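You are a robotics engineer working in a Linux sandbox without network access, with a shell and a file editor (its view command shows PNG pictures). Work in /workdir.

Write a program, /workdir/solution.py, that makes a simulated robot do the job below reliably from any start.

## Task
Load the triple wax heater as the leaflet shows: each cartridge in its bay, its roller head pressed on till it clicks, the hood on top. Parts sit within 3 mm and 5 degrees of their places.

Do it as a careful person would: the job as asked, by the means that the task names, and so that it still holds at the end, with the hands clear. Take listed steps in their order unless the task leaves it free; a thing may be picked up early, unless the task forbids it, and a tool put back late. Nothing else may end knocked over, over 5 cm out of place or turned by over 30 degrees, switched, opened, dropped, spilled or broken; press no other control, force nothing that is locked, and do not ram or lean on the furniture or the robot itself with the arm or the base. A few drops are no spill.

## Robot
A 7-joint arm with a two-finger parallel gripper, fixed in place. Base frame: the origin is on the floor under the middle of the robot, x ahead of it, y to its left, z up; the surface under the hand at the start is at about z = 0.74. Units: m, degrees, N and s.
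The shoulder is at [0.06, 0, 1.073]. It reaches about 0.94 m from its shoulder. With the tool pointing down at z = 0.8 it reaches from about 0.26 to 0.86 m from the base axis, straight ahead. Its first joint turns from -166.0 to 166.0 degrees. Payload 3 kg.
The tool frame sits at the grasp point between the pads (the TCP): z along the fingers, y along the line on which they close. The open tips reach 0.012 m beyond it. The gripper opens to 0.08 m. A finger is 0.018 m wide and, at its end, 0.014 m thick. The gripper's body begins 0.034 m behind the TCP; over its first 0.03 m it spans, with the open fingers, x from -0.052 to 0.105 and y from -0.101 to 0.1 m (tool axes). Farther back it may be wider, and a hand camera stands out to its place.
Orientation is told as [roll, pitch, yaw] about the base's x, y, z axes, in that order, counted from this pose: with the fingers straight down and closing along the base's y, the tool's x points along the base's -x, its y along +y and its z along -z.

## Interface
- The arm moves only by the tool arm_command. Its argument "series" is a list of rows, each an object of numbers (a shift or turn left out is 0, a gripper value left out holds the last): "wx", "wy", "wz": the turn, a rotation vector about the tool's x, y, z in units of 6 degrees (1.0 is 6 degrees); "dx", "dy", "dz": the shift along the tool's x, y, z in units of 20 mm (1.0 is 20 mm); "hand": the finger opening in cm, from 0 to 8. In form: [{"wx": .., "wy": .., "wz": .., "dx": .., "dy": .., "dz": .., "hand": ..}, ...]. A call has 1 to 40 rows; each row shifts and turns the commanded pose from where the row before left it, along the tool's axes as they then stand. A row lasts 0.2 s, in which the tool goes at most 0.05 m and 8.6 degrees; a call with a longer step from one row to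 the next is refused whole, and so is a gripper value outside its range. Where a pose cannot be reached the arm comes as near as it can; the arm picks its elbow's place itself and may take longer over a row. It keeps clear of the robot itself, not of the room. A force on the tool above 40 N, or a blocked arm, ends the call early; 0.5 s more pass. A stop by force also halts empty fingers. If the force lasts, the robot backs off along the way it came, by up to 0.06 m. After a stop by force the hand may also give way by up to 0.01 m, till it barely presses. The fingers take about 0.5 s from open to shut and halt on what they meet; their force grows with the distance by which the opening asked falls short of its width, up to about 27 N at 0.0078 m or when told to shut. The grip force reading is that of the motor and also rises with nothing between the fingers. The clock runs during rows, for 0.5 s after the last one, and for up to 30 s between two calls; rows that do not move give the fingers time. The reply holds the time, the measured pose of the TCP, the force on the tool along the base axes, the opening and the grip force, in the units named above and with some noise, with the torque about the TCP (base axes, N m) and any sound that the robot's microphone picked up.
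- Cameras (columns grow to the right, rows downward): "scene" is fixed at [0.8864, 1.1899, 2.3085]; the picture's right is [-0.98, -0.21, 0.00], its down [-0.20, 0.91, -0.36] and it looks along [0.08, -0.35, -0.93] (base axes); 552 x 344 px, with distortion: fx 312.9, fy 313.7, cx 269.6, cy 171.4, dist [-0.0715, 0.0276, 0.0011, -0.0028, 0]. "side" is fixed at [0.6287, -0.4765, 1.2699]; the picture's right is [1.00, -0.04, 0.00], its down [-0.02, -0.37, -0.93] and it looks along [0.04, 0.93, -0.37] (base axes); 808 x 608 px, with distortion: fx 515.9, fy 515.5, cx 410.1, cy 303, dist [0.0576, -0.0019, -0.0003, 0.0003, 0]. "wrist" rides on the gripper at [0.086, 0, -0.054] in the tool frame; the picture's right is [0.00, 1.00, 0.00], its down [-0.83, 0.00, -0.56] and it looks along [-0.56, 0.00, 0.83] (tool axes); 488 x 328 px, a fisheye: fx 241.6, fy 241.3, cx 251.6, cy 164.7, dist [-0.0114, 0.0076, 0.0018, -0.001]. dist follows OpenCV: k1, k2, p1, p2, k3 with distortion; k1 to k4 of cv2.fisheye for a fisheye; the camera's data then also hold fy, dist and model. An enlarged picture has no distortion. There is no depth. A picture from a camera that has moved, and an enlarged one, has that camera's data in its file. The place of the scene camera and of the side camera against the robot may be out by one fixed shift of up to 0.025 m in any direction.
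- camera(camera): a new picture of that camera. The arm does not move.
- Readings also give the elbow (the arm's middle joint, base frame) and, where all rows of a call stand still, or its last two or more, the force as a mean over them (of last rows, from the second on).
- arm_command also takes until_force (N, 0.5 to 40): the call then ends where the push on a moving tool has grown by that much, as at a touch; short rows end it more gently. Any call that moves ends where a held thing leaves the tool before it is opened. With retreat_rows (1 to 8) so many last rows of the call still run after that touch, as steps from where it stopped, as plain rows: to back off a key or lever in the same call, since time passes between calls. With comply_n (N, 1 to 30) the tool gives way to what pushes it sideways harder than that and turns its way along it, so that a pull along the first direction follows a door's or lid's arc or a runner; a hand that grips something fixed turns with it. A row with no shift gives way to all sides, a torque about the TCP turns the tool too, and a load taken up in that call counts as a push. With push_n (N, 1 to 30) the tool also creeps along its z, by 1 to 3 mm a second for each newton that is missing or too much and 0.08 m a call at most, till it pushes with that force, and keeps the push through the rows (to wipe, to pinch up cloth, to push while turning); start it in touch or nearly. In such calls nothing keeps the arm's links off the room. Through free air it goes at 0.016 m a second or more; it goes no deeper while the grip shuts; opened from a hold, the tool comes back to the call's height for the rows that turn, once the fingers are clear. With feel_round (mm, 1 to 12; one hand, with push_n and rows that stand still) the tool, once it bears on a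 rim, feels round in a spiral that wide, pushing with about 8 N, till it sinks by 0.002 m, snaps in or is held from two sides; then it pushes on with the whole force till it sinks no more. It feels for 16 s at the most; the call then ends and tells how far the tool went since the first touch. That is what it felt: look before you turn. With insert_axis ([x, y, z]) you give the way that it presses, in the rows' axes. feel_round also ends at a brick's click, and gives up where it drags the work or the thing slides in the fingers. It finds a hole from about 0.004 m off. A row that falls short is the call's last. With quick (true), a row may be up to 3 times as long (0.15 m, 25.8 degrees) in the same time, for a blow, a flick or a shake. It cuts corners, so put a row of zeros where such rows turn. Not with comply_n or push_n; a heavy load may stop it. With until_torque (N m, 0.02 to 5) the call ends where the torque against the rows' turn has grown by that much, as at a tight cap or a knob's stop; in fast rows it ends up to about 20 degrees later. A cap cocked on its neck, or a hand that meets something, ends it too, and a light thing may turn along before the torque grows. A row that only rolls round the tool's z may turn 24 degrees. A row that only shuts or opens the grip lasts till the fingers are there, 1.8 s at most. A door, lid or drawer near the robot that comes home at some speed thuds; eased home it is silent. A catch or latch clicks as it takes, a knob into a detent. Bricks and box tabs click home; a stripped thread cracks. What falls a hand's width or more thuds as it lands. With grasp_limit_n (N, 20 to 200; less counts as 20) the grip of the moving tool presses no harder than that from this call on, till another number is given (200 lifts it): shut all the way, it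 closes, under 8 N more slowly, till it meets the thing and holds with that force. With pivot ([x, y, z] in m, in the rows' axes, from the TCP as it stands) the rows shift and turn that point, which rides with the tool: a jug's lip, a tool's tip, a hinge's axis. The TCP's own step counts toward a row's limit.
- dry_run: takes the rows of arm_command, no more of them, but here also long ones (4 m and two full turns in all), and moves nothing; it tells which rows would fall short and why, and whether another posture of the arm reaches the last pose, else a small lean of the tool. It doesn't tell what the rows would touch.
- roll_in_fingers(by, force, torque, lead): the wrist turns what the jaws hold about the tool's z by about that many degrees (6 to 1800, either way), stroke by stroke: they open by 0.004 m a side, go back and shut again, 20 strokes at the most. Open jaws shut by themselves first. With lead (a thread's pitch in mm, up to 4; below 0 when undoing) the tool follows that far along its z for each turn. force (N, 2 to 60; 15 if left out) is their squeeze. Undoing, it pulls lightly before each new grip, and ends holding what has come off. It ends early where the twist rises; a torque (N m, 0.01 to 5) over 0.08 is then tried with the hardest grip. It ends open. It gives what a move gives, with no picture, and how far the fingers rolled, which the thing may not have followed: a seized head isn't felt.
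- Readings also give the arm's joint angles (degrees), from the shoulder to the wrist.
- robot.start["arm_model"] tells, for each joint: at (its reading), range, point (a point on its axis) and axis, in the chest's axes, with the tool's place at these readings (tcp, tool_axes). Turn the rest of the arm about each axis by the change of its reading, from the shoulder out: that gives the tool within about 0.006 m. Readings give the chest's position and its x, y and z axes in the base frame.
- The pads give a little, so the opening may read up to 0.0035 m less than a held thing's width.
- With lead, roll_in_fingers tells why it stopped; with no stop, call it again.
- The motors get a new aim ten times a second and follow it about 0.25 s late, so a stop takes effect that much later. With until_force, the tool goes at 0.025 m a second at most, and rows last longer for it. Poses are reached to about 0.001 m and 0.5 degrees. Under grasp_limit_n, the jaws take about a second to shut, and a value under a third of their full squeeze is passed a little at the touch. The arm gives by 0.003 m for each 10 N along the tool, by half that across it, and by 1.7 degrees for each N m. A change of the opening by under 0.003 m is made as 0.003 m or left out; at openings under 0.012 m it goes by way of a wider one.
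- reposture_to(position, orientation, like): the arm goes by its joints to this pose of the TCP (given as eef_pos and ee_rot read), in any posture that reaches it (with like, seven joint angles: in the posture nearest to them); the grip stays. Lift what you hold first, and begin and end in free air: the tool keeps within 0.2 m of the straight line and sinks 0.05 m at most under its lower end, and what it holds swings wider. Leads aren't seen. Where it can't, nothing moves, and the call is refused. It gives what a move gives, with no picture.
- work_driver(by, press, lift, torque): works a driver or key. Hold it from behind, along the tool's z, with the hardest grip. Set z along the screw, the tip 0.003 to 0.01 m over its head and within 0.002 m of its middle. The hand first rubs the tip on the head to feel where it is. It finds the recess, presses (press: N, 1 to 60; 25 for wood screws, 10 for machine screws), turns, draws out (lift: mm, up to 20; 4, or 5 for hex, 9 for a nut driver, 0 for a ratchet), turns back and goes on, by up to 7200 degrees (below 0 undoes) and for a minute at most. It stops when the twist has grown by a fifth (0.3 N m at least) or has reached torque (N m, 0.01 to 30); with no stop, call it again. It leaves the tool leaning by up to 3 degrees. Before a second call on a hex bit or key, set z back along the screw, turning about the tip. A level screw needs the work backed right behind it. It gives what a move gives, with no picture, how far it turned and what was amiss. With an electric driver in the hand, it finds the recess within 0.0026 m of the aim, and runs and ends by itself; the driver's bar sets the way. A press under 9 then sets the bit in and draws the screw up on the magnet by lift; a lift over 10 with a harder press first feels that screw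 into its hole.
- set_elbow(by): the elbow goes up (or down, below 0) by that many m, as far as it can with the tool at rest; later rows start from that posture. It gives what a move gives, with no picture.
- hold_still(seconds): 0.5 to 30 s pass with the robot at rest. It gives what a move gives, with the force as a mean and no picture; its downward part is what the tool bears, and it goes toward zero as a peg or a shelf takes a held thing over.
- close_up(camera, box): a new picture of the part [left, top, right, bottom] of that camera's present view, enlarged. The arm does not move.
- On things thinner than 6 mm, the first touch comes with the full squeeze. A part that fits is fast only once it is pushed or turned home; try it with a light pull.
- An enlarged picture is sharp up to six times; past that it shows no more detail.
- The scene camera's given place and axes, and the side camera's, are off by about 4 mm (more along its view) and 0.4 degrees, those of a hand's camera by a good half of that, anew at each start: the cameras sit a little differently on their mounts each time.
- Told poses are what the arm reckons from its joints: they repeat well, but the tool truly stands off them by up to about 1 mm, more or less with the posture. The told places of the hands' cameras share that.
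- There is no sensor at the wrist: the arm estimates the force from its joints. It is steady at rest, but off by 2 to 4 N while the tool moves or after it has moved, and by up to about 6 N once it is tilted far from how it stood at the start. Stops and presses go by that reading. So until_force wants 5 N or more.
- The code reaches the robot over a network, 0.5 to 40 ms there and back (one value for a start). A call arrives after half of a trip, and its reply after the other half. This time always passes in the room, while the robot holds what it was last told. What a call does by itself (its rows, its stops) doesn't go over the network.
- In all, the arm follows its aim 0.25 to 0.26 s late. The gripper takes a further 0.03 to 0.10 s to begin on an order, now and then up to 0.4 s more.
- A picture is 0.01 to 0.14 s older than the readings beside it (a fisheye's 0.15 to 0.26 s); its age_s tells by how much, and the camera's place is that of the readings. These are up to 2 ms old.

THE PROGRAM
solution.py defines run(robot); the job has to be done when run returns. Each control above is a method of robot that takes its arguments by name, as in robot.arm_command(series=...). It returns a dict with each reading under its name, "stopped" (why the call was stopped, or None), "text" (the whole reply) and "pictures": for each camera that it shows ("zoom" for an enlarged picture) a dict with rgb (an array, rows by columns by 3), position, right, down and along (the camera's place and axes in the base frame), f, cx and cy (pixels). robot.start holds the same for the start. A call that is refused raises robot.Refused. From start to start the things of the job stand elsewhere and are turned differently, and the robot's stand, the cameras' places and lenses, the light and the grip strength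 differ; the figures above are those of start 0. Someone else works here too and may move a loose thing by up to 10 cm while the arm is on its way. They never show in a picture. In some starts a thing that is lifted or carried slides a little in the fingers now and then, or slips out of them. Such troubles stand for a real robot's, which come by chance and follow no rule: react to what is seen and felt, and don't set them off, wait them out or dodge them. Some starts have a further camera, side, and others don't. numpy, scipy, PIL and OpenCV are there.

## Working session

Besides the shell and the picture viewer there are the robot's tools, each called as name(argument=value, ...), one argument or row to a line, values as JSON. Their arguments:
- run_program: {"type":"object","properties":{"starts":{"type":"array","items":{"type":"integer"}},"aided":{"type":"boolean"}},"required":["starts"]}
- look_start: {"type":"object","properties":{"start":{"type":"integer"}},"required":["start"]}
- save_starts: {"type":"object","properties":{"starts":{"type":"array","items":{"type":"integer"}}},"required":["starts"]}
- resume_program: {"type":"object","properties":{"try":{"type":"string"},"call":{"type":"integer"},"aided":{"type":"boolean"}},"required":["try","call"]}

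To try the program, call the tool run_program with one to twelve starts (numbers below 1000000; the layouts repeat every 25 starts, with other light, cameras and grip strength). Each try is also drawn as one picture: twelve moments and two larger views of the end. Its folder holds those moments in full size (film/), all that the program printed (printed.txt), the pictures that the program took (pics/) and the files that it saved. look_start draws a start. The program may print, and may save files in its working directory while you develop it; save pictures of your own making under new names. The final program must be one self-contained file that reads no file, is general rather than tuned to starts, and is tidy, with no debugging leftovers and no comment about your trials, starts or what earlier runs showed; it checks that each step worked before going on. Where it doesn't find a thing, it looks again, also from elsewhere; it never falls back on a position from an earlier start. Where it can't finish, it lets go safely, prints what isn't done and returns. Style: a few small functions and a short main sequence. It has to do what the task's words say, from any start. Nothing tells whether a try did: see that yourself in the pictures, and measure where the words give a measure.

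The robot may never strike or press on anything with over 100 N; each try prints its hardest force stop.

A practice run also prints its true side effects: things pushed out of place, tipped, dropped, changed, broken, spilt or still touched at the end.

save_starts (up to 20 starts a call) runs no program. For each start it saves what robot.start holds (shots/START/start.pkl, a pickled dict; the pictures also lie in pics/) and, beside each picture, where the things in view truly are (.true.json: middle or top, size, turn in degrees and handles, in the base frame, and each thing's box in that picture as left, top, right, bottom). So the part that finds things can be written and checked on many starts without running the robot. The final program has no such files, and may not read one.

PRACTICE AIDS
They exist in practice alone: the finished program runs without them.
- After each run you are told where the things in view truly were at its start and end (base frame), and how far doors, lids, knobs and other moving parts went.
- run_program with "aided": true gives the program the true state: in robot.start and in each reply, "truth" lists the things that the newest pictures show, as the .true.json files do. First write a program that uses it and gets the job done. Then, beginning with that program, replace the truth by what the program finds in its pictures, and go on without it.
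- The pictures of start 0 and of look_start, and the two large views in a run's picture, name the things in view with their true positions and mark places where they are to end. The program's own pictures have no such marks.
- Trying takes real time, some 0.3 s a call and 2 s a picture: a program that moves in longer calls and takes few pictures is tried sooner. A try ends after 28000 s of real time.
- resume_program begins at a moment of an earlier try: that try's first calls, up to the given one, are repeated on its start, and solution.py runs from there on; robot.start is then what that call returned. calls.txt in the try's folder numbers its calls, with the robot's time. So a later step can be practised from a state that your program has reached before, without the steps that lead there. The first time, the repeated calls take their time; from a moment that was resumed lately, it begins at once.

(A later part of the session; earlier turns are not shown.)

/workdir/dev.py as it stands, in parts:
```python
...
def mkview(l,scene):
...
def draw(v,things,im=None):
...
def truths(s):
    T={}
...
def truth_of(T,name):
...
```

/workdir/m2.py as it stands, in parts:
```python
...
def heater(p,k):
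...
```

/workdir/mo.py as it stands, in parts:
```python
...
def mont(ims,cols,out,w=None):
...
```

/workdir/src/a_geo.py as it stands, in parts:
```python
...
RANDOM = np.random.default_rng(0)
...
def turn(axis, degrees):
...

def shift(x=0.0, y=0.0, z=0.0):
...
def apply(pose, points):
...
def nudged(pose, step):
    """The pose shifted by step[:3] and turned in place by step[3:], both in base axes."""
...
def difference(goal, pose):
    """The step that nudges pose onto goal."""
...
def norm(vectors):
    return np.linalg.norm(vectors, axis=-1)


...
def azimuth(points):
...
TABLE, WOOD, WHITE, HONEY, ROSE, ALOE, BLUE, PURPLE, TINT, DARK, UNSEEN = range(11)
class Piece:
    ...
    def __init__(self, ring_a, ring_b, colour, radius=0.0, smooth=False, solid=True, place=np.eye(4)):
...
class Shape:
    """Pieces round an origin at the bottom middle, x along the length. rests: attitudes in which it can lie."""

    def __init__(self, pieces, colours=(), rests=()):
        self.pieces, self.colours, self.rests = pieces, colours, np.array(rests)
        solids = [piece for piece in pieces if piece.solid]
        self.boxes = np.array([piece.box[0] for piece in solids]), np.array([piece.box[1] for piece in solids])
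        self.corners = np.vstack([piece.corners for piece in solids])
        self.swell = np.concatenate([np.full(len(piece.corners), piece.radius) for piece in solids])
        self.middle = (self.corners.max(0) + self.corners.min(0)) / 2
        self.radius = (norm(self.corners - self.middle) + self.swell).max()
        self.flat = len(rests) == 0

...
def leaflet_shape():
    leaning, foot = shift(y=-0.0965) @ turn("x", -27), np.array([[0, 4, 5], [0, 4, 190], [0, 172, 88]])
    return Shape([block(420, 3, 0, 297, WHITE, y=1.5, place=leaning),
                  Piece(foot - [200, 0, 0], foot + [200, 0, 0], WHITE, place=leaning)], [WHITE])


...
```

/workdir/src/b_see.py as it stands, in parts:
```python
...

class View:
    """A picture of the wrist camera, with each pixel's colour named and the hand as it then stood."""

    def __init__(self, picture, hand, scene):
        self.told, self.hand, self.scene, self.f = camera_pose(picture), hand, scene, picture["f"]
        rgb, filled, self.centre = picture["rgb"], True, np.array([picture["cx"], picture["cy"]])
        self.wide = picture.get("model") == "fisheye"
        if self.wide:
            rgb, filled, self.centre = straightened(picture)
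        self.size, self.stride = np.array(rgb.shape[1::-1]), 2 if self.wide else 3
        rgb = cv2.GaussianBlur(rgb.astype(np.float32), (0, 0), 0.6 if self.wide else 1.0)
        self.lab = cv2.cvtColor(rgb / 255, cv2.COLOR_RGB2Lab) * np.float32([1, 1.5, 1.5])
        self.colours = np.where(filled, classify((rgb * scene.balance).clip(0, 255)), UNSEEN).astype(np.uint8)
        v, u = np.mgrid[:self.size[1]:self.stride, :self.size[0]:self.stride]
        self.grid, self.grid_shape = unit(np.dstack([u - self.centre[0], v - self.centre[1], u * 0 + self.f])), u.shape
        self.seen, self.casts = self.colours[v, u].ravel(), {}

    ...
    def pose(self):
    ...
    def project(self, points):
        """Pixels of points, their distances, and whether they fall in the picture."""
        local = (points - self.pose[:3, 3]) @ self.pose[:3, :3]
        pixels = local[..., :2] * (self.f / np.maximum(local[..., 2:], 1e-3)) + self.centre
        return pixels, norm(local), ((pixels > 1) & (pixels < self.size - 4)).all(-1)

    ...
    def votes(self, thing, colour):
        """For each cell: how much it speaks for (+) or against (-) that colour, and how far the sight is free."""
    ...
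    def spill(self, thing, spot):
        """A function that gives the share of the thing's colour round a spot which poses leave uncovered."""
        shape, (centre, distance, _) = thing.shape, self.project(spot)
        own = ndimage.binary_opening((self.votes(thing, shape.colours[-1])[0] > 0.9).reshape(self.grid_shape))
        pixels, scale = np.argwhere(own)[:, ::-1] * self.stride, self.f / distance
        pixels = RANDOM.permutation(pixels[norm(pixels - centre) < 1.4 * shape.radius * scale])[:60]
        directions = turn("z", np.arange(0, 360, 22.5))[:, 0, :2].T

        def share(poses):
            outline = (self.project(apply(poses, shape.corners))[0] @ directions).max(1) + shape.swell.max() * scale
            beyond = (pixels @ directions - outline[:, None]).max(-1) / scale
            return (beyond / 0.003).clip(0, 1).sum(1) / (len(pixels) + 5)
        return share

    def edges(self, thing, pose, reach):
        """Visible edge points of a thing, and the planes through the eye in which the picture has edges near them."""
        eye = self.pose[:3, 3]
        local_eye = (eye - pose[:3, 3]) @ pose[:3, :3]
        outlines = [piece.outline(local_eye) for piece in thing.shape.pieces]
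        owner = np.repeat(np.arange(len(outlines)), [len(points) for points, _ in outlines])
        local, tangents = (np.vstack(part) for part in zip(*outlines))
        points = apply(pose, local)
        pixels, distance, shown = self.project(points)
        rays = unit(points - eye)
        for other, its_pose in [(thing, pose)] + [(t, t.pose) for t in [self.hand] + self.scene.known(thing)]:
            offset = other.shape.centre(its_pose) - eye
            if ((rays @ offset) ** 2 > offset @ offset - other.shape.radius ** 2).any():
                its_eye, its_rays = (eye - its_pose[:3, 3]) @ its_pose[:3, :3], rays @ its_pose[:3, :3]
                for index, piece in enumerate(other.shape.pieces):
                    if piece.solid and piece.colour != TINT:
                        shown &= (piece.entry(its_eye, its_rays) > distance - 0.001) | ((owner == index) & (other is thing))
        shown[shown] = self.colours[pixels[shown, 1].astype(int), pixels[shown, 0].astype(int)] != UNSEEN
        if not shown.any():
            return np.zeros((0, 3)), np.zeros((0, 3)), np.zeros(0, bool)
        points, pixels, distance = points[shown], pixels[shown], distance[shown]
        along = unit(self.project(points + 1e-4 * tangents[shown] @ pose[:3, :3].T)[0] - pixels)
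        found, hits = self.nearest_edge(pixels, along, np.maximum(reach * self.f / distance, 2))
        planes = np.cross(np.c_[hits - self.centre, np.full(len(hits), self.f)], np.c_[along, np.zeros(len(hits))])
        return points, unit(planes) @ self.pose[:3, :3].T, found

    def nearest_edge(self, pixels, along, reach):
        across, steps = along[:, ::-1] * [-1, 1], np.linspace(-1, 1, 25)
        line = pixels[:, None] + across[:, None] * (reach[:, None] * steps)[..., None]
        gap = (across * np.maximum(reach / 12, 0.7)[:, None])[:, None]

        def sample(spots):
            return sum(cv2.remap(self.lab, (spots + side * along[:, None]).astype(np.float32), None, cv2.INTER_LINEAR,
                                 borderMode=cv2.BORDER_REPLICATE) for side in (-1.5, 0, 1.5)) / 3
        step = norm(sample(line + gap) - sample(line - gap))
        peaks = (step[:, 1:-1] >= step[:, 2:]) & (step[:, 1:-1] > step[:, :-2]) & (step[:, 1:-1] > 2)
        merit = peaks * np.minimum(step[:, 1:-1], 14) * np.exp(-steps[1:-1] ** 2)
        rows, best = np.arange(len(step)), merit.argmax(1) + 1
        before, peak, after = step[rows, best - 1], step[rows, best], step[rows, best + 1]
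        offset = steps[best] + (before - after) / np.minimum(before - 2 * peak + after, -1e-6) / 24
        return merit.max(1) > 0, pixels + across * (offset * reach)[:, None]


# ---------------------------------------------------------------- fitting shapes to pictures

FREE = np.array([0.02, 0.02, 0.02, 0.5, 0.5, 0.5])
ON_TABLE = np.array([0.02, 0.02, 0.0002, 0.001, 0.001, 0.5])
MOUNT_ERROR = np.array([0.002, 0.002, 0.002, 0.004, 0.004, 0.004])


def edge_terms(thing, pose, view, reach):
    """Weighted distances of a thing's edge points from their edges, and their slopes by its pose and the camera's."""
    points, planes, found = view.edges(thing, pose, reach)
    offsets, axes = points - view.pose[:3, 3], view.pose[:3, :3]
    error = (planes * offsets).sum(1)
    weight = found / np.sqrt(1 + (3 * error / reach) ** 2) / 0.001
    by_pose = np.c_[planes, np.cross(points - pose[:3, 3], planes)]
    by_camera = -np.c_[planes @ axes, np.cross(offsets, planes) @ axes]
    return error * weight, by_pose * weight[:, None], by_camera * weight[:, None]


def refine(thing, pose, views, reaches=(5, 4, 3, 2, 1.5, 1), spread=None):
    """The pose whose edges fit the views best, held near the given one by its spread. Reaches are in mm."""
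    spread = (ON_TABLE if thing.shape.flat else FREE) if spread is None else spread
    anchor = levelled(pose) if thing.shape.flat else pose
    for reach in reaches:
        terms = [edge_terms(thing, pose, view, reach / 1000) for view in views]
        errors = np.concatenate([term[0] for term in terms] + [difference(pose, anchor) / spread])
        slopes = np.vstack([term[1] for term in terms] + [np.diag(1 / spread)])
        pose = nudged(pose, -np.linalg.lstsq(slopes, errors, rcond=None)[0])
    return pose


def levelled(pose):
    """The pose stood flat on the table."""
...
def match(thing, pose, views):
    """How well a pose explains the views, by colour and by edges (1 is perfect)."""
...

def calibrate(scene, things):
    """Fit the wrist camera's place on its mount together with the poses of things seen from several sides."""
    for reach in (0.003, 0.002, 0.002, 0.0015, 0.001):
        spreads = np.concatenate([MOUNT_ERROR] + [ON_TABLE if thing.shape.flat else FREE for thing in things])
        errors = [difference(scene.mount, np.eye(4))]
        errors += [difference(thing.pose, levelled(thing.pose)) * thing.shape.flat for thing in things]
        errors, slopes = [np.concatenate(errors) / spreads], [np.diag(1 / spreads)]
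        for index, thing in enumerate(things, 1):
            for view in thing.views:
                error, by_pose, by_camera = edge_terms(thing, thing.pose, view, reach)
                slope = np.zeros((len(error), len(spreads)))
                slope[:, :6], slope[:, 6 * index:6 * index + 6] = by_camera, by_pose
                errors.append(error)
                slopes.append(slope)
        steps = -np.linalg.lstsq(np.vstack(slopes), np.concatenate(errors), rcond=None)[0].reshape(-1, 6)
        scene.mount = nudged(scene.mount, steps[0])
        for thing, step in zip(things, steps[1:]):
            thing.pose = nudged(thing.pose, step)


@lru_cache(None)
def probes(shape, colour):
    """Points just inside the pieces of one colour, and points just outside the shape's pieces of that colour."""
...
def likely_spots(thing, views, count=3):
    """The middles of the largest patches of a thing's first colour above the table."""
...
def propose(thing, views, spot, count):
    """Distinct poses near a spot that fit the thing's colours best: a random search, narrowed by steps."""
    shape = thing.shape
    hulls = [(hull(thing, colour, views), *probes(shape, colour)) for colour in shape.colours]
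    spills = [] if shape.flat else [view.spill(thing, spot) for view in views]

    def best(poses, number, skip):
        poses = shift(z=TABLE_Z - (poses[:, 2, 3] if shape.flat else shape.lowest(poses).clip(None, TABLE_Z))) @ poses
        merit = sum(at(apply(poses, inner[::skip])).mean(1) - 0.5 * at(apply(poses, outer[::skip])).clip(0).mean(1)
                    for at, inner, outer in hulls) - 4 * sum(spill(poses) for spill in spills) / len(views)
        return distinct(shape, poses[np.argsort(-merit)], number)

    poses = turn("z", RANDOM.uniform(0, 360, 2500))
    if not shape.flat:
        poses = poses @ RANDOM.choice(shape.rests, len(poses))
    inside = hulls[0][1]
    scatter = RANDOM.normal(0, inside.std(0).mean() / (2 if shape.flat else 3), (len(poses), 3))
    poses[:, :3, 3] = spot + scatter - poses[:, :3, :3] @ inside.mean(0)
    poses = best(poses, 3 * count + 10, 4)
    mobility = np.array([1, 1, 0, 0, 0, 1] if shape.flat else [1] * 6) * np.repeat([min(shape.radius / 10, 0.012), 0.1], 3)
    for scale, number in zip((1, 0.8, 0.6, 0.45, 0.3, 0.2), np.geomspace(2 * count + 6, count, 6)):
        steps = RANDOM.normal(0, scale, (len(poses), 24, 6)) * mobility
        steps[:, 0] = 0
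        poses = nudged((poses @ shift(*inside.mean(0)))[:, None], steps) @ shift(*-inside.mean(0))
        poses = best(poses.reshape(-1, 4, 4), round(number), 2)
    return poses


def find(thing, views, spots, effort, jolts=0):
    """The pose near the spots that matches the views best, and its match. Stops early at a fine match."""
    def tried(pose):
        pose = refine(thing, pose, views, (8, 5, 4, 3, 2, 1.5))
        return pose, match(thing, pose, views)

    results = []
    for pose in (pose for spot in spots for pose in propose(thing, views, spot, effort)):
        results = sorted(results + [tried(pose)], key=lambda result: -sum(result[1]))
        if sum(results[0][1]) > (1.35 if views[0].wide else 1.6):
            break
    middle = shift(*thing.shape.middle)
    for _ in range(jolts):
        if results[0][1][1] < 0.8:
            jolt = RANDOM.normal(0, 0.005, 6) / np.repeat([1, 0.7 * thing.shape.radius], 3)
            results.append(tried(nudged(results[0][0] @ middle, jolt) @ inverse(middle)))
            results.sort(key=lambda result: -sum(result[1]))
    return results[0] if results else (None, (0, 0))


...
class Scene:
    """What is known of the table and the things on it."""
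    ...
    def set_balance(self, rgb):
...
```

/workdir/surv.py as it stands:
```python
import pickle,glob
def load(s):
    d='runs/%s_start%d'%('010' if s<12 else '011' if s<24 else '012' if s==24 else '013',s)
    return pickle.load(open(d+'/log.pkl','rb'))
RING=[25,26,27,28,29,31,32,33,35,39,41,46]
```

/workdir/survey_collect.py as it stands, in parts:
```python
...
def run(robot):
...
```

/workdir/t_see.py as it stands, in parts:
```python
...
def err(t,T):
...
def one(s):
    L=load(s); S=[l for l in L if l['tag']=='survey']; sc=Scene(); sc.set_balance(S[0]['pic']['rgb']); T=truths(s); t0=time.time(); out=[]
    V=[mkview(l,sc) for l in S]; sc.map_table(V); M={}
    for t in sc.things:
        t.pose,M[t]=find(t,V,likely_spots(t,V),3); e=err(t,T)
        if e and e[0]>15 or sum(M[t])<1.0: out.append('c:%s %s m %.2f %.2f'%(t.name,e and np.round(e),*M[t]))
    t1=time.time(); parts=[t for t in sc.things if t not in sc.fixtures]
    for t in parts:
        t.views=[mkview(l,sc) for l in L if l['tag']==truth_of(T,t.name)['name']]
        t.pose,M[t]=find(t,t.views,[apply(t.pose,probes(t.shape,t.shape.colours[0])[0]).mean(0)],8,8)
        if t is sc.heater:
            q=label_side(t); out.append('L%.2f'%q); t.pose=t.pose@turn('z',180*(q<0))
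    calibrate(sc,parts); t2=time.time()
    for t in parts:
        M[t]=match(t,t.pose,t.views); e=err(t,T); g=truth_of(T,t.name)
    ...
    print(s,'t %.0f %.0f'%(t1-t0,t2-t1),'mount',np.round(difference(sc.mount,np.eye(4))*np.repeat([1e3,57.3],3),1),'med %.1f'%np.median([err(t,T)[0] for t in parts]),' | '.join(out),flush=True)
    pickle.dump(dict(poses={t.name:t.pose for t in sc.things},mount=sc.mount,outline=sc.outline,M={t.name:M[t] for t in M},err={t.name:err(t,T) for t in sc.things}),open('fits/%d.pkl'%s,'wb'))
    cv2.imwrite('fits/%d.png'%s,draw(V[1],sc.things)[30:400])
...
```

```bash
cd /workdir && cat > t_cal.py <<'E'
from dev import *
from t_see import err
ims=[]
for s in (29,31,41,27,25):
    F=pickle.load(open('fits/%d.pkl'%s,'rb')); L=load(s); sc=Scene(); S=[l for l in L if l['tag']=='survey']; sc.set_balance(S[0]['pic']['rgb']); T=truths(s)
    for t in sc.things: t.pose=F['poses'][t.name]
    parts=[t for t in sc.things if t not in sc.fixtures and F['err'][t.name][0]<30]
    for t in parts: t.views=[mkview(l,sc) for l in L if l['tag']==truth_of(T,t.name)['name']]
    for k in range(3):
        calibrate(sc,parts); print(s,np.round(difference(sc.mount,np.eye(4))*np.repeat([1e3,57.3],3),2),np.round([err(t,T)[0] for t in parts],1),np.round([match(t,t.pose,t.views)[1] for t in parts],2))
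    if s in(25,31): ims+=[draw(mkview(l,sc),sc.things)[60:400] for l in S[1:]]+[draw(v,[sc.heater])[:340] for v in sc.heater.views[1:2]]
mont(ims,2,'v/m.png')
E
sed -i 's/for reach in (0.003, 0.002, 0.002, 0.0015, 0.001):/for reach in (0.008, 0.006, 0.005, 0.004, 0.003, 0.002, 0.0015):/' src/b_see.py; python3 t_cal.py
```

```text
29 [-2.86  0.21  5.54  0.02 -0.02 -0.28] [1.  0.9 0.6 1.2 0.5 0.2 0.8 0.4] [0.73 0.95 0.92 0.87 0.74 0.92 0.89 0.84]
29 [-2.9   0.33  5.52  0.03 -0.02 -0.29] [1.  0.9 0.6 1.2 0.5 0.3 0.9 0.5] [0.73 0.95 0.92 0.88 0.73 0.92 0.89 0.84]
29 [-2.92  0.32  5.52  0.03 -0.01 -0.29] [1.  0.9 0.6 1.2 0.5 0.3 0.9 0.5] [0.73 0.95 0.92 0.88 0.73 0.92 0.89 0.84]
31 [-4.29  4.01 -2.95  0.2   0.36 -0.16] [2.2 3.1 4.3 3.8 3.8 4.  2.3 5.9] [0.63 0.67 0.69 0.78 0.81 0.88 0.78 0.81]
31 [-1.96  1.47 -5.48 -0.17  0.05 -0.54] [1.2 1.2 1.4 3.8 2.  2.5 1.7 3.7] [0.71 0.85 0.87 0.75 0.83 0.88 0.79 0.85]
31 [-1.54  0.9  -5.57 -0.24  0.01 -0.57] [1.1 0.9 1.2 2.7 2.  2.5 1.6 3.6] [0.71 0.89 0.89 0.71 0.82 0.87 0.77 0.85]
41 [-0.18  2.17  3.04  0.1  -0.24  0.13] [1.2 0.5 0.9 0.9 1.2 0.3 1.  1.2] [0.73 0.94 0.96 0.94 0.68 0.85 0.86 0.77]
41 [-0.21  2.13  3.06  0.09 -0.24  0.13] [1.2 0.5 0.9 0.9 1.  0.3 1.  1.2] [0.73 0.94 0.96 0.94 0.68 0.85 0.86 0.78]
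41 [-0.22  2.14  3.05  0.1  -0.24  0.13] [1.2 0.5 0.9 0.9 1.  0.3 1.  1.2] [0.73 0.94 0.96 0.94 0.68 0.86 0.86 0.77]
27 [ 2.34  0.55 -0.18 -0.13 -0.08  0.18] [0.9 1.6 1.  1.7 1.5 1.3 1.3 1.7] [0.69 0.87 0.92 0.93 0.82 0.84 0.85 0.77]
27 [ 2.91 -0.55 -0.64 -0.29 -0.14  0.16] [0.9 1.4 1.2 1.7 1.2 1.2 1.2 1.5] [0.71 0.88 0.92 0.93 0.8  0.84 0.84 0.77]
27 [ 2.95 -0.67 -0.7  -0.31 -0.15  0.16] [0.9 1.4 1.2 1.7 1.2 1.2 1.2 1.5] [0.72 0.88 0.93 0.93 0.81 0.83 0.84 0.77]
25 [-1.59 -0.98 -1.25 -0.12  0.12 -0.1 ] [0.5 0.5 0.8 1.  1.2 0.9 0.7] [0.75 0.95 0.96 0.93 0.87 0.9  0.9 ]
25 [-1.59 -0.97 -1.25 -0.12  0.12 -0.1 ] [0.6 0.5 0.9 1.  1.2 0.9 0.7] [0.75 0.95 0.96 0.93 0.87 0.9  0.9 ]
25 [-1.59 -0.99 -1.25 -0.12  0.12 -0.1 ] [0.6 0.5 0.8 1.  1.2 0.9 0.7] [0.75 0.95 0.96 0.93 0.87 0.9  0.9 ]
```

View /workdir/v/m.png

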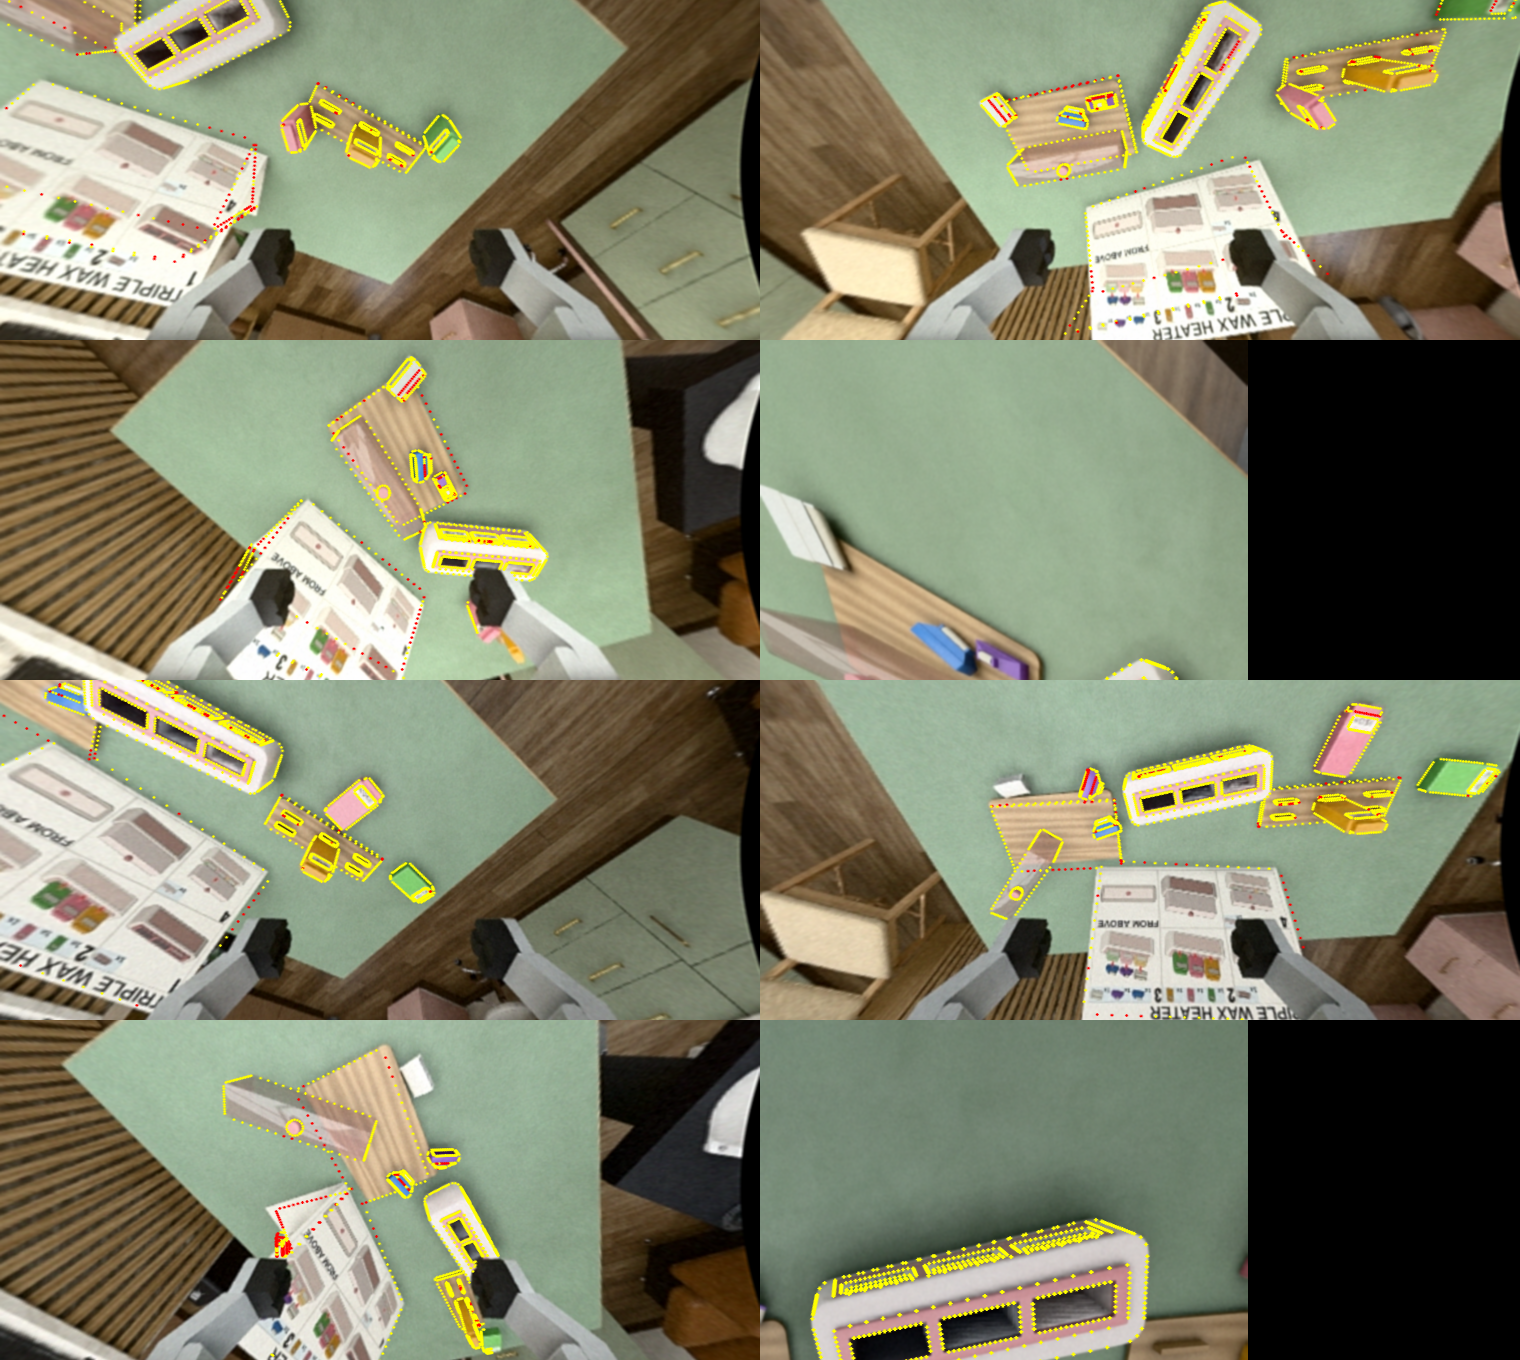

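```bash
cd /workdir && python3 - <<'E'
s=open('src/b_see.py').read()
s=s.replace("MOUNT_ERROR = np.array([0.002, 0.002, 0.002, 0.004, 0.004, 0.004])","ROUGHLY = np.array([0.005, 0.005, 0.005, 0.03, 0.03, 0.03])\nMOUNT_ERROR = np.array([0.0025, 0.0025, 0.004, 0.005, 0.005, 0.005])")
a=s.index("def edge_terms("); b=s.index("def refine(")
s=s[:a]+'''def edge_terms(thing, pose, view, reach, seen_at=None):
    """Weighted distances of a thing's edge points from their edges, and their slopes by its pose and the camera's.

    Points are paired with edges at the pose seen_at, if that is given."""
    points, planes, found = view.edges(thing, pose if seen_at is None else seen_at, reach)
    eye, axes = view.pose[:3, 3], view.pose[:3, :3]
    weight = found / np.sqrt(1 + (3 * (planes * (points - eye)).sum(1) / reach) ** 2) / 0.001
    if seen_at is not None:
        points = apply(pose @ inverse(seen_at), points)
    by_pose = np.c_[planes, np.cross(points - pose[:3, 3], planes)]
    by_camera = -np.c_[planes @ axes, np.cross(points - eye, planes) @ axes]
    return (planes * (points - eye)).sum(1) * weight, by_pose * weight[:, None], by_camera * weight[:, None]


'''+s[b:]
s=s.replace("    anchor = levelled(pose) if thing.shape.flat else pose\n","    anchor = levelled(pose) if spread is ON_TABLE else pose\n")
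a=s.index("def calibrate("); b=s.index("@lru_cache(None)\ndef probes")
s=s[:a]+'''def calibrate(scene, things, rough=False):
    """Fit the wrist camera's place on its mount together with the poses of things seen from several sides."""
    for reach in (0.003, 0.003, 0.002, 0.0015):
        spreads = np.concatenate([MOUNT_ERROR] + [ON_TABLE if thing.shape.flat else FREE for thing in things])
        errors = [difference(scene.mount, np.eye(4))]
        errors += [difference(thing.pose, levelled(thing.pose)) * thing.shape.flat for thing in things]
        errors, slopes = [np.concatenate(errors) / spreads], [np.diag(1 / spreads)]
        for index, thing in enumerate(things, 1):
            for view in thing.views:
                seen_at = best_in_view(thing, view) if rough and reach > 0.002 else None
                error, by_pose, by_camera = edge_terms(thing, thing.pose, view, reach, seen_at)
                slope = np.zeros((len(error), len(spreads)))
                slope[:, :6], slope[:, 6 * index:6 * index + 6] = by_camera, by_pose
                errors.append(error)
                slopes.append(slope)
        steps = -np.linalg.lstsq(np.vstack(slopes), np.concatenate(errors), rcond=None)[0].reshape(-1, 6)
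        scene.mount = nudged(scene.mount, steps[0])
        for thing, step in zip(things, steps[1:]):
            thing.pose = nudged(thing.pose, step)


def best_in_view(thing, view, scatter=0.006):
    """The best fit to one view alone, sought from several sides of the known pose."""
    poses = [refine(thing, shift(*step * scatter) @ thing.pose, [view], (6, 4, 3, 2, 1.5), ROUGHLY)
             for step in np.array([[0, 0, 0], [1, 0, 0], [-1, 0, 0], [0, 1, 0], [0, -1, 0]])]
    return max(poses, key=lambda pose: sum(match(thing, pose, [view])))


'''+s[b:]
s=s.replace("spills = [] if shape.flat else [view.spill(thing, spot) for view in views]","spills = [view.spill(thing, spot) for view in views if thing is not view.scene.heater]")
open('src/b_see.py','w').write(s)
s=open('t_see.py').read()
s=s.replace("likely_spots(t,V),3); e=err(t,T)","likely_spots(t,V),3,4*t.shape.flat); e=err(t,T)\n        if t is sc.heater: t.views=V; calibrate(sc,[t],True); out.append(str(np.round(difference(sc.mount,np.eye(4))*np.repeat([1e3,57.3],3),1)))")
s=s.replace("    calibrate(sc,parts); t2","    sc.heater.views+=V; calibrate(sc,parts)\n    for t in sc.fixtures: t.pose=refine(t,t.pose,V,(12,8,6,4,3)); out.append('%.2f'%match(t,t.pose,V)[1])\n    t2")
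open('t_see.py','w').write(s)
E
timeout 560 python3 t_see.py "[25,26,27,28,29,31,32,33,35,39,41,46]"; python3 - <<'E'
from mo import mont
import cv2
mont([cv2.imread('fits/%d.png'%s) for s in (25,26,31,39)],2,'v/m.png')
E
```

```text
25 t 20 15 mount [-1.8 -1.2 -1.6 -0.2  0.2 -0.1] med 0.7 [-0.2 -3.1 -2.4 -0.5  0.1 -0.2] | L-0.87 | 0.56 | 0.68 | 0.62
26 t 26 17 mount [ 0.3  2.4 -0.9 -0.2  0.1  0. ] med 1.0 [ 1.7  2.6 -0.1 -0.2 -0.   0. ] | L0.92 | 0.55 | 0.69 | 0.61
27 t 22 16 mount [ 2.8 -1.4 -0.8 -0.4 -0.1  0.2] med 1.6 [ 2.1 -0.9 -0.8 -0.4  0.1  0.2] | c:leaflet None m 0.72 0.23 | L0.39 | 0.25 | 0.79 | 0.59 | F:wide head [ 5.3 -0.3  0.2] m 0.73 0.60
28 t 18 18 mount [-0.4  2.1  1.7  0.  -0.1 -0.1] med 0.9 [ 0.8  2.8  2.1  0.  -0.2 -0.1] | L-0.91 | 0.52 | 0.72 | 0.60 | F:honey cartridge [6.1 0.2 1.6] m 0.76 0.63
29 t 20 16 mount [-2.9 -0.1  5.6 -0.   0.  -0.3] med 0.7 [-2.2 -0.4  5.8 -0.1  0.  -0.3] | L-0.89 | 0.34 | 0.70 | 0.58
31 t 22 12 mount [-1.5  1.3 -5.6 -0.2  0.  -0.6] med 1.6 [-1.3  1.9 -5.3 -0.2  0.1 -0.6] | L0.86 | 0.40 | 0.73 | 0.61 | F:wide head [ 3.5 -0.4  0.7] m 0.86 0.82
32 t 22 14 mount [-0.4  1.1 -3.7 -0.1 -0.2  0. ] med 1.2 [ 0.6  0.7 -3.7 -0.3 -0.2  0. ] | c:leaflet None m 0.69 0.29 | L-0.72 | 0.28 | 0.77 | 0.60
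33 t 23 16 mount [-1.1  3.8  2.   0.1  0.3  0.1] med 1.0 [-0.6  5.2  2.2  0.2  0.4  0.1] | L0.65 | 0.49 | 0.72 | 0.63
35 t 18 16 mount [-1.9  0.9 -1.7  0.1 -0.   0.1] med 0.6 [-0.5  1.2 -1.1  0.1 -0.   0.1] | c:leaflet None m 0.62 0.32 | L0.65 | 0.33 | 0.69 | 0.60
39 t 26 19 mount [-0.9 -1.6  4.  -0.3  0.   0.1] med 1.0 [ 0.  -1.3  4.1 -0.3  0.1  0.1] | c:leaflet None m 0.70 0.29 | c:cartridge board [2. 0. 0.] m 0.51 0.47 | L-0.77 | 0.30 | 0.72 | 0.61 | F:hood [ 3.8 -0.   1.2] m 0.76 0.61
41 t 22 17 mount [-0.2  2.6  3.2  0.1 -0.2  0.1] med 1.2 [ 0.3  1.8  3.5 -0.  -0.2  0. ] | c:leaflet None m 0.66 0.30 | L0.45 | 0.31 | 0.77 | 0.62
46 t 22 18 mount [-1.1 -0.9 -4.6 -0.   0.1  0.1] med 1.4 [-0.3 -2.1 -3.9 -0.2  0.1 -0. ] | c:leaflet None m 0.66 0.28 | L-0.89 | 0.25 | 0.71 | 0.59
```

View /workdir/v/m.png

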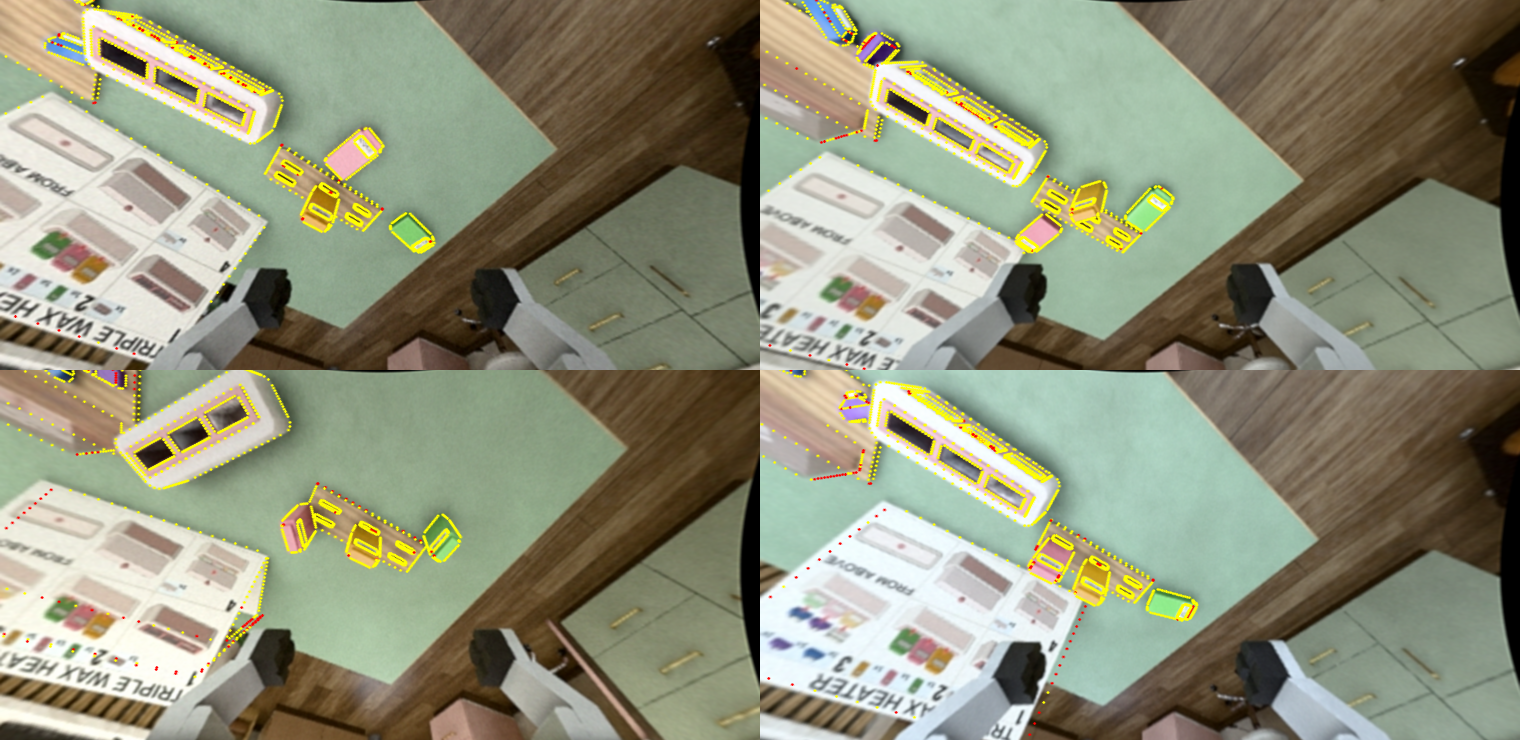

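```bash
cd /workdir && python3 - <<'E'
s=open('src/b_see.py').read()
a=s.index("        own = ndimage.binary_opening((self.votes"); b=s.index("        pixels = RANDOM.permutation(")
s=s[:a]+'''        own = ndimage.binary_opening((self.votes(thing, shape.colours[-1])[0] > 0.9).reshape(self.grid_shape))
        open_table = ndimage.binary_opening((self.seen == TABLE).reshape(self.grid_shape))
        own &= ndimage.binary_dilation(open_table, iterations=2) if shape.flat else ~ndimage.binary_erosion(own, iterations=2)
        pixels, scale = np.argwhere(own)[:, ::-1] * self.stride, self.f / distance
'''+s[b:]
s=s.replace("return (beyond / 0.003).clip(0, 1).sum(1) / (len(pixels) + 5)","return (beyond / (0.003 + shape.radius / 20)).clip(0, 1).sum(1) / (len(pixels) + 5)")
s=s.replace("jolt = RANDOM.normal(0, 0.005, 6) /","jolt = RANDOM.normal(0, 0.003 + thing.shape.radius / 25, 6) /")
open('src/b_see.py','w').write(s)
E
cat > t_lf.py <<'E'
import os; os.environ['OMP_NUM_THREADS']=os.environ['OPENBLAS_NUM_THREADS']='1'
from dev import *
from surv import RING
def one(s):
    F=pickle.load(open('fits/%d.pkl'%s,'rb')); L=load(s); sc=Scene(); S=[l for l in L if l['tag']=='survey']; sc.set_balance(S[0]['pic']['rgb']); sc.mount=F['mount']; sc.outline=F['outline']; sc.heater.pose=F['poses']['heater']
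    V=[mkview(l,sc) for l in S]; t=sc.fixtures[0]; o=[]
    for k in range(2):
        sp=likely_spots(t,V,1); p,m=find(t,V,sp,3,4); o.append('%s %4.0f m %.2f %.2f'%(np.round(p[:2,3],3),np.degrees(np.arctan2(p[1,0],p[0,0])),*m))
    print(s,np.round(sp[0],2),*o,flush=True)
from multiprocessing import Pool
Pool(2).map(one,RING,1)
E
python3 t_lf.py; python3 -c "
import cProfile,pstats,t_see
cProfile.run('t_see.one(28)','/tmp/p'); pstats.Stats('/tmp/p').sort_stats('tottime').print_stats(12)" | tail -19 | cut -c1-150
```

```text
26 [0.68 0.67 0.79] [0.662 0.719]  132 m 0.66 0.35 [0.652 0.737]  -45 m 0.68 0.41
25 [0.65 0.63 0.79] [0.629 0.627]  132 m 0.66 0.39 [0.629 0.617]  131 m 0.65 0.35
28 [0.61 0.74 0.79] [0.557 0.78 ]  -46 m 0.63 0.37 [0.556 0.778]  133 m 0.62 0.39
27 [0.87 0.06 0.81] [0.873 0.093]  -88 m 0.75 0.30 [0.877 0.083]  -88 m 0.73 0.35
29 [0.62 0.68 0.8 ] [0.585 0.722]  -44 m 0.77 0.56 [0.585 0.722]  -44 m 0.77 0.56
31 [ 0.88 -0.05  0.8 ] [ 0.895 -0.083]  -82 m 0.78 0.48 [ 0.88  -0.075]  -78 m 0.70 0.29
33 [0.55 0.74 0.81] [0.542 0.753]  -44 m 0.69 0.53 [0.54  0.747]  138 m 0.63 0.37
32 [0.74 0.62 0.8 ] [0.745 0.643]  128 m 0.70 0.39 [0.746 0.636]  123 m 0.66 0.34
35 [0.65 0.72 0.81] [0.638 0.801]  -42 m 0.71 0.52 [0.639 0.792]  -44 m 0.66 0.31
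39 [0.54 0.66 0.8 ] [0.488 0.701]  -37 m 0.69 0.25 [0.487 0.691]  -35 m 0.67 0.27
41 [0.66 0.73 0.8 ] [0.582 0.807]  -47 m 0.68 0.33 [0.6   0.808]  -42 m 0.68 0.36
46 [0.6  0.66 0.8 ] [0.582 0.682]  -51 m 0.71 0.26 [0.598 0.686]  -49 m 0.74 0.25

   Ordered by: internal time
   List reduced from 455 to 12 due to restriction <12>

   ncalls  tottime  percall  cumtime  percall filename:lineno(function)
   319035    6.835    0.000    6.835    0.000 {method 'reduce' of 'numpy.ufunc' objects}
    71419    5.103    0.000    6.021    0.000 /workdir/src/a_geo.py:109(entry)
     8721    3.147    0.000    6.189    0.001 /workdir/src/b_see.py:87(project)
    20050    2.350    0.000    2.350    0.000 {remap}
     3369    1.573    0.000   16.771    0.005 /workdir/src/b_see.py:142(edges)
     3341    1.417    0.000    6.096    0.002 /workdir/src/b_see.py:168(nearest_edge)
       26    1.134    0.044    1.767    0.068 /workdir/src/b_see.py:26(classify)
    21918    1.069    0.000    3.444    0.000 /workdir/src/a_geo.py:116(outline)
    26728    1.034    0.000    3.494    0.000 /workdir/src/b_see.py:174(<genexpr>)
      712    1.017    0.001    2.817    0.004 /workdir/src/b_see.py:96(backdrop)
      518    0.954    0.002    4.484    0.009 /workdir/src/b_see.py:136(share)
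     1392    0.924    0.001    5.451    0.004 /workdir/src/b_see.py:119(at)
```

```bash
cd /workdir && python3 - <<'E'
s=open('src/a_geo.py').read()
s=s.replace("    return np.linalg.norm(vectors, axis=-1)","    return np.sqrt(np.einsum(\"...i,...i\", vectors, vectors))")
s=s.replace("def __init__(self, pieces, colours=(), rests=()):\n        self.pieces, self.colours, self.rests = pieces, colours, np.array(rests)","def __init__(self, pieces, colours=(), rests=(), swing=180):\n        self.pieces, self.colours, self.rests, self.swing = pieces, colours, np.array(rests), swing")
s=s.replace('"""Pieces round an origin at the bottom middle, x along the length. rests: attitudes in which it can lie."""','''"""Pieces round an origin at the bottom middle, with x along the length.

    rests: the attitudes in which it can lie (none: flat on the table). swing: how far it may face away from the robot.
    """''')
s=s.replace("WHITE, place=leaning)], [WHITE])","WHITE, place=leaning)], [WHITE], swing=50)")
open('src/a_geo.py','w').write(s)
s=open('src/b_see.py').read()
s=s.replace('poses = turn("z", RANDOM.uniform(0, 360, 2500))','poses = turn("z", azimuth(spot) - 90 + RANDOM.uniform(-shape.swing, shape.swing, 2500))')
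s=s.replace("        v, u = np.mgrid[:self.size[1]","        self.table = cv2.GaussianBlur(cv2.medianBlur(np.uint8(self.colours == TABLE), 3) * np.float32(20), (0, 0), 1)\n        v, u = np.mgrid[:self.size[1]")
s=s.replace("        found, hits = self.nearest_edge(pixels, along, np.maximum(reach * self.f / distance, 2))","        image = self.lab if reach < 0.01 else self.table\n        found, hits = nearest_edge(image, pixels, along, np.maximum(reach * self.f / distance, 2))")
a=s.index("    def nearest_edge("); b=s.index("# ---------------------------------------------------------------- fitting")
s=s[:a].rstrip()+"\n\n\n"+s[b:]
s=s.replace("class View:",'''def nearest_edge(image, pixels, along, reach):
    """Whether there is an edge across from each pixel within its reach, and where."""
    across, steps = along[:, ::-1] * [-1, 1], np.linspace(-1, 1, 25)
    line = pixels[:, None] + across[:, None] * (reach[:, None] * steps)[..., None]
    gap = (across * np.maximum(reach / 12, 0.7)[:, None])[:, None]

    def sample(spots):
        return sum(cv2.remap(image, np.float32(spots + side * along[:, None]), None, cv2.INTER_LINEAR,
                             borderMode=cv2.BORDER_REPLICATE) for side in (-1, 1)) / 2

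    step = norm(np.atleast_3d(sample(line + gap) - sample(line - gap)))
    peaks = (step[:, 1:-1] >= step[:, 2:]) & (step[:, 1:-1] > step[:, :-2]) & (step[:, 1:-1] > 2)
    merit = peaks * np.minimum(step[:, 1:-1], 14) * np.exp(-steps[1:-1] ** 2)
    rows, best = np.arange(len(step)), merit.argmax(1) + 1
    before, peak, after = step[rows, best - 1], step[rows, best], step[rows, best + 1]
    offset = steps[best] + (before - after) / np.minimum(before - 2 * peak + after, -1e-6) / 24
    return merit.max(1) > 0, pixels + across * (offset * reach)[:, None]


class View:''')
s=s.replace("        pose = refine(thing, pose, views, (8, 5, 4, 3, 2, 1.5))","        pose = refine(thing, pose, views, (40, 30, 20, 12, 5, 3) if thing in views[0].scene.fixtures else (8, 5, 4, 3, 2, 1.5))")
s=s.replace("        return pixels, norm(local), ((pixels > 1) & (pixels < self.size - 4)).all(-1)","        inside = (pixels > 1) & (pixels < self.size - 4)\n        return pixels, norm(local), inside[..., 0] & inside[..., 1]")
s=s.replace("""        local = (points - self.pose[:3, 3]) @ self.pose[:3, :3]
""","""        pose = self.pose
        local = (points - pose[:3, 3]) @ pose[:3, :3]
""")
s=s.replace("""            outline = (self.project(apply(poses, shape.corners))[0] @ directions).max(1) + shape.swell.max() * scale
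            beyond = (pixels @ directions - outline[:, None]).max(-1) / scale
""","""            corners = self.project(apply(poses, shape.corners))[0].swapaxes(0, 1)
            outline = (corners @ directions).max(0).T + shape.swell.max() * scale
            beyond = (np.float32(pixels @ directions).T[:, None] - np.float32(outline)[..., None]).max(0) / scale
""")
s=s.replace("""            if ((rays @ offset) ** 2 > offset @ offset - other.shape.radius ** 2).any():""","""            in_line = (rays @ offset) ** 2 > offset @ offset - other.shape.radius ** 2
            if (in_line & shown & (distance > norm(offset) - other.shape.radius)).any():""")
open('src/b_see.py','w').write(s)
E
python3 t_lf.py
```

```text
25 [0.65 0.63 0.79] [0.639 0.621]  -51 m 0.74 0.56 [0.639 0.62 ]  -50 m 0.74 0.56
26 [0.68 0.67 0.79] [0.668 0.719]  -45 m 0.73 0.55 [0.668 0.72 ]  -45 m 0.73 0.56
28 [0.6  0.73 0.81] [0.564 0.799]  -47 m 0.76 0.62 [0.564 0.799]  -47 m 0.76 0.62
27 [0.88 0.05 0.79] [0.876 0.094]  -88 m 0.77 0.52 [0.876 0.095]  -88 m 0.77 0.52
29 [0.62 0.69 0.78] [0.585 0.722]  -44 m 0.77 0.56 [0.585 0.722]  -44 m 0.77 0.57
31 [ 0.88 -0.05  0.8 ] [ 0.895 -0.082]  -82 m 0.78 0.49 [ 0.894 -0.082]  -82 m 0.78 0.48
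32 [0.74 0.62 0.8 ] [0.747 0.657]  -52 m 0.78 0.54 [0.746 0.657]  -52 m 0.78 0.54
33 [0.53 0.75 0.81] [0.542 0.753]  -44 m 0.69 0.55 [0.542 0.753]  -44 m 0.69 0.54
35 [0.66 0.72 0.79] [0.638 0.801]  -42 m 0.71 0.51 [0.637 0.801]  -42 m 0.71 0.53
39 [0.54 0.66 0.8 ] [0.497 0.7  ]  -39 m 0.75 0.51 [0.497 0.7  ]  -39 m 0.75 0.50
41 [0.66 0.73 0.8 ] [0.591 0.816]  -43 m 0.76 0.52 [0.591 0.817]  -43 m 0.76 0.52
46 [0.6  0.66 0.8 ] [0.59  0.678]  -43 m 0.77 0.54 [0.59  0.678]  -43 m 0.77 0.53
```

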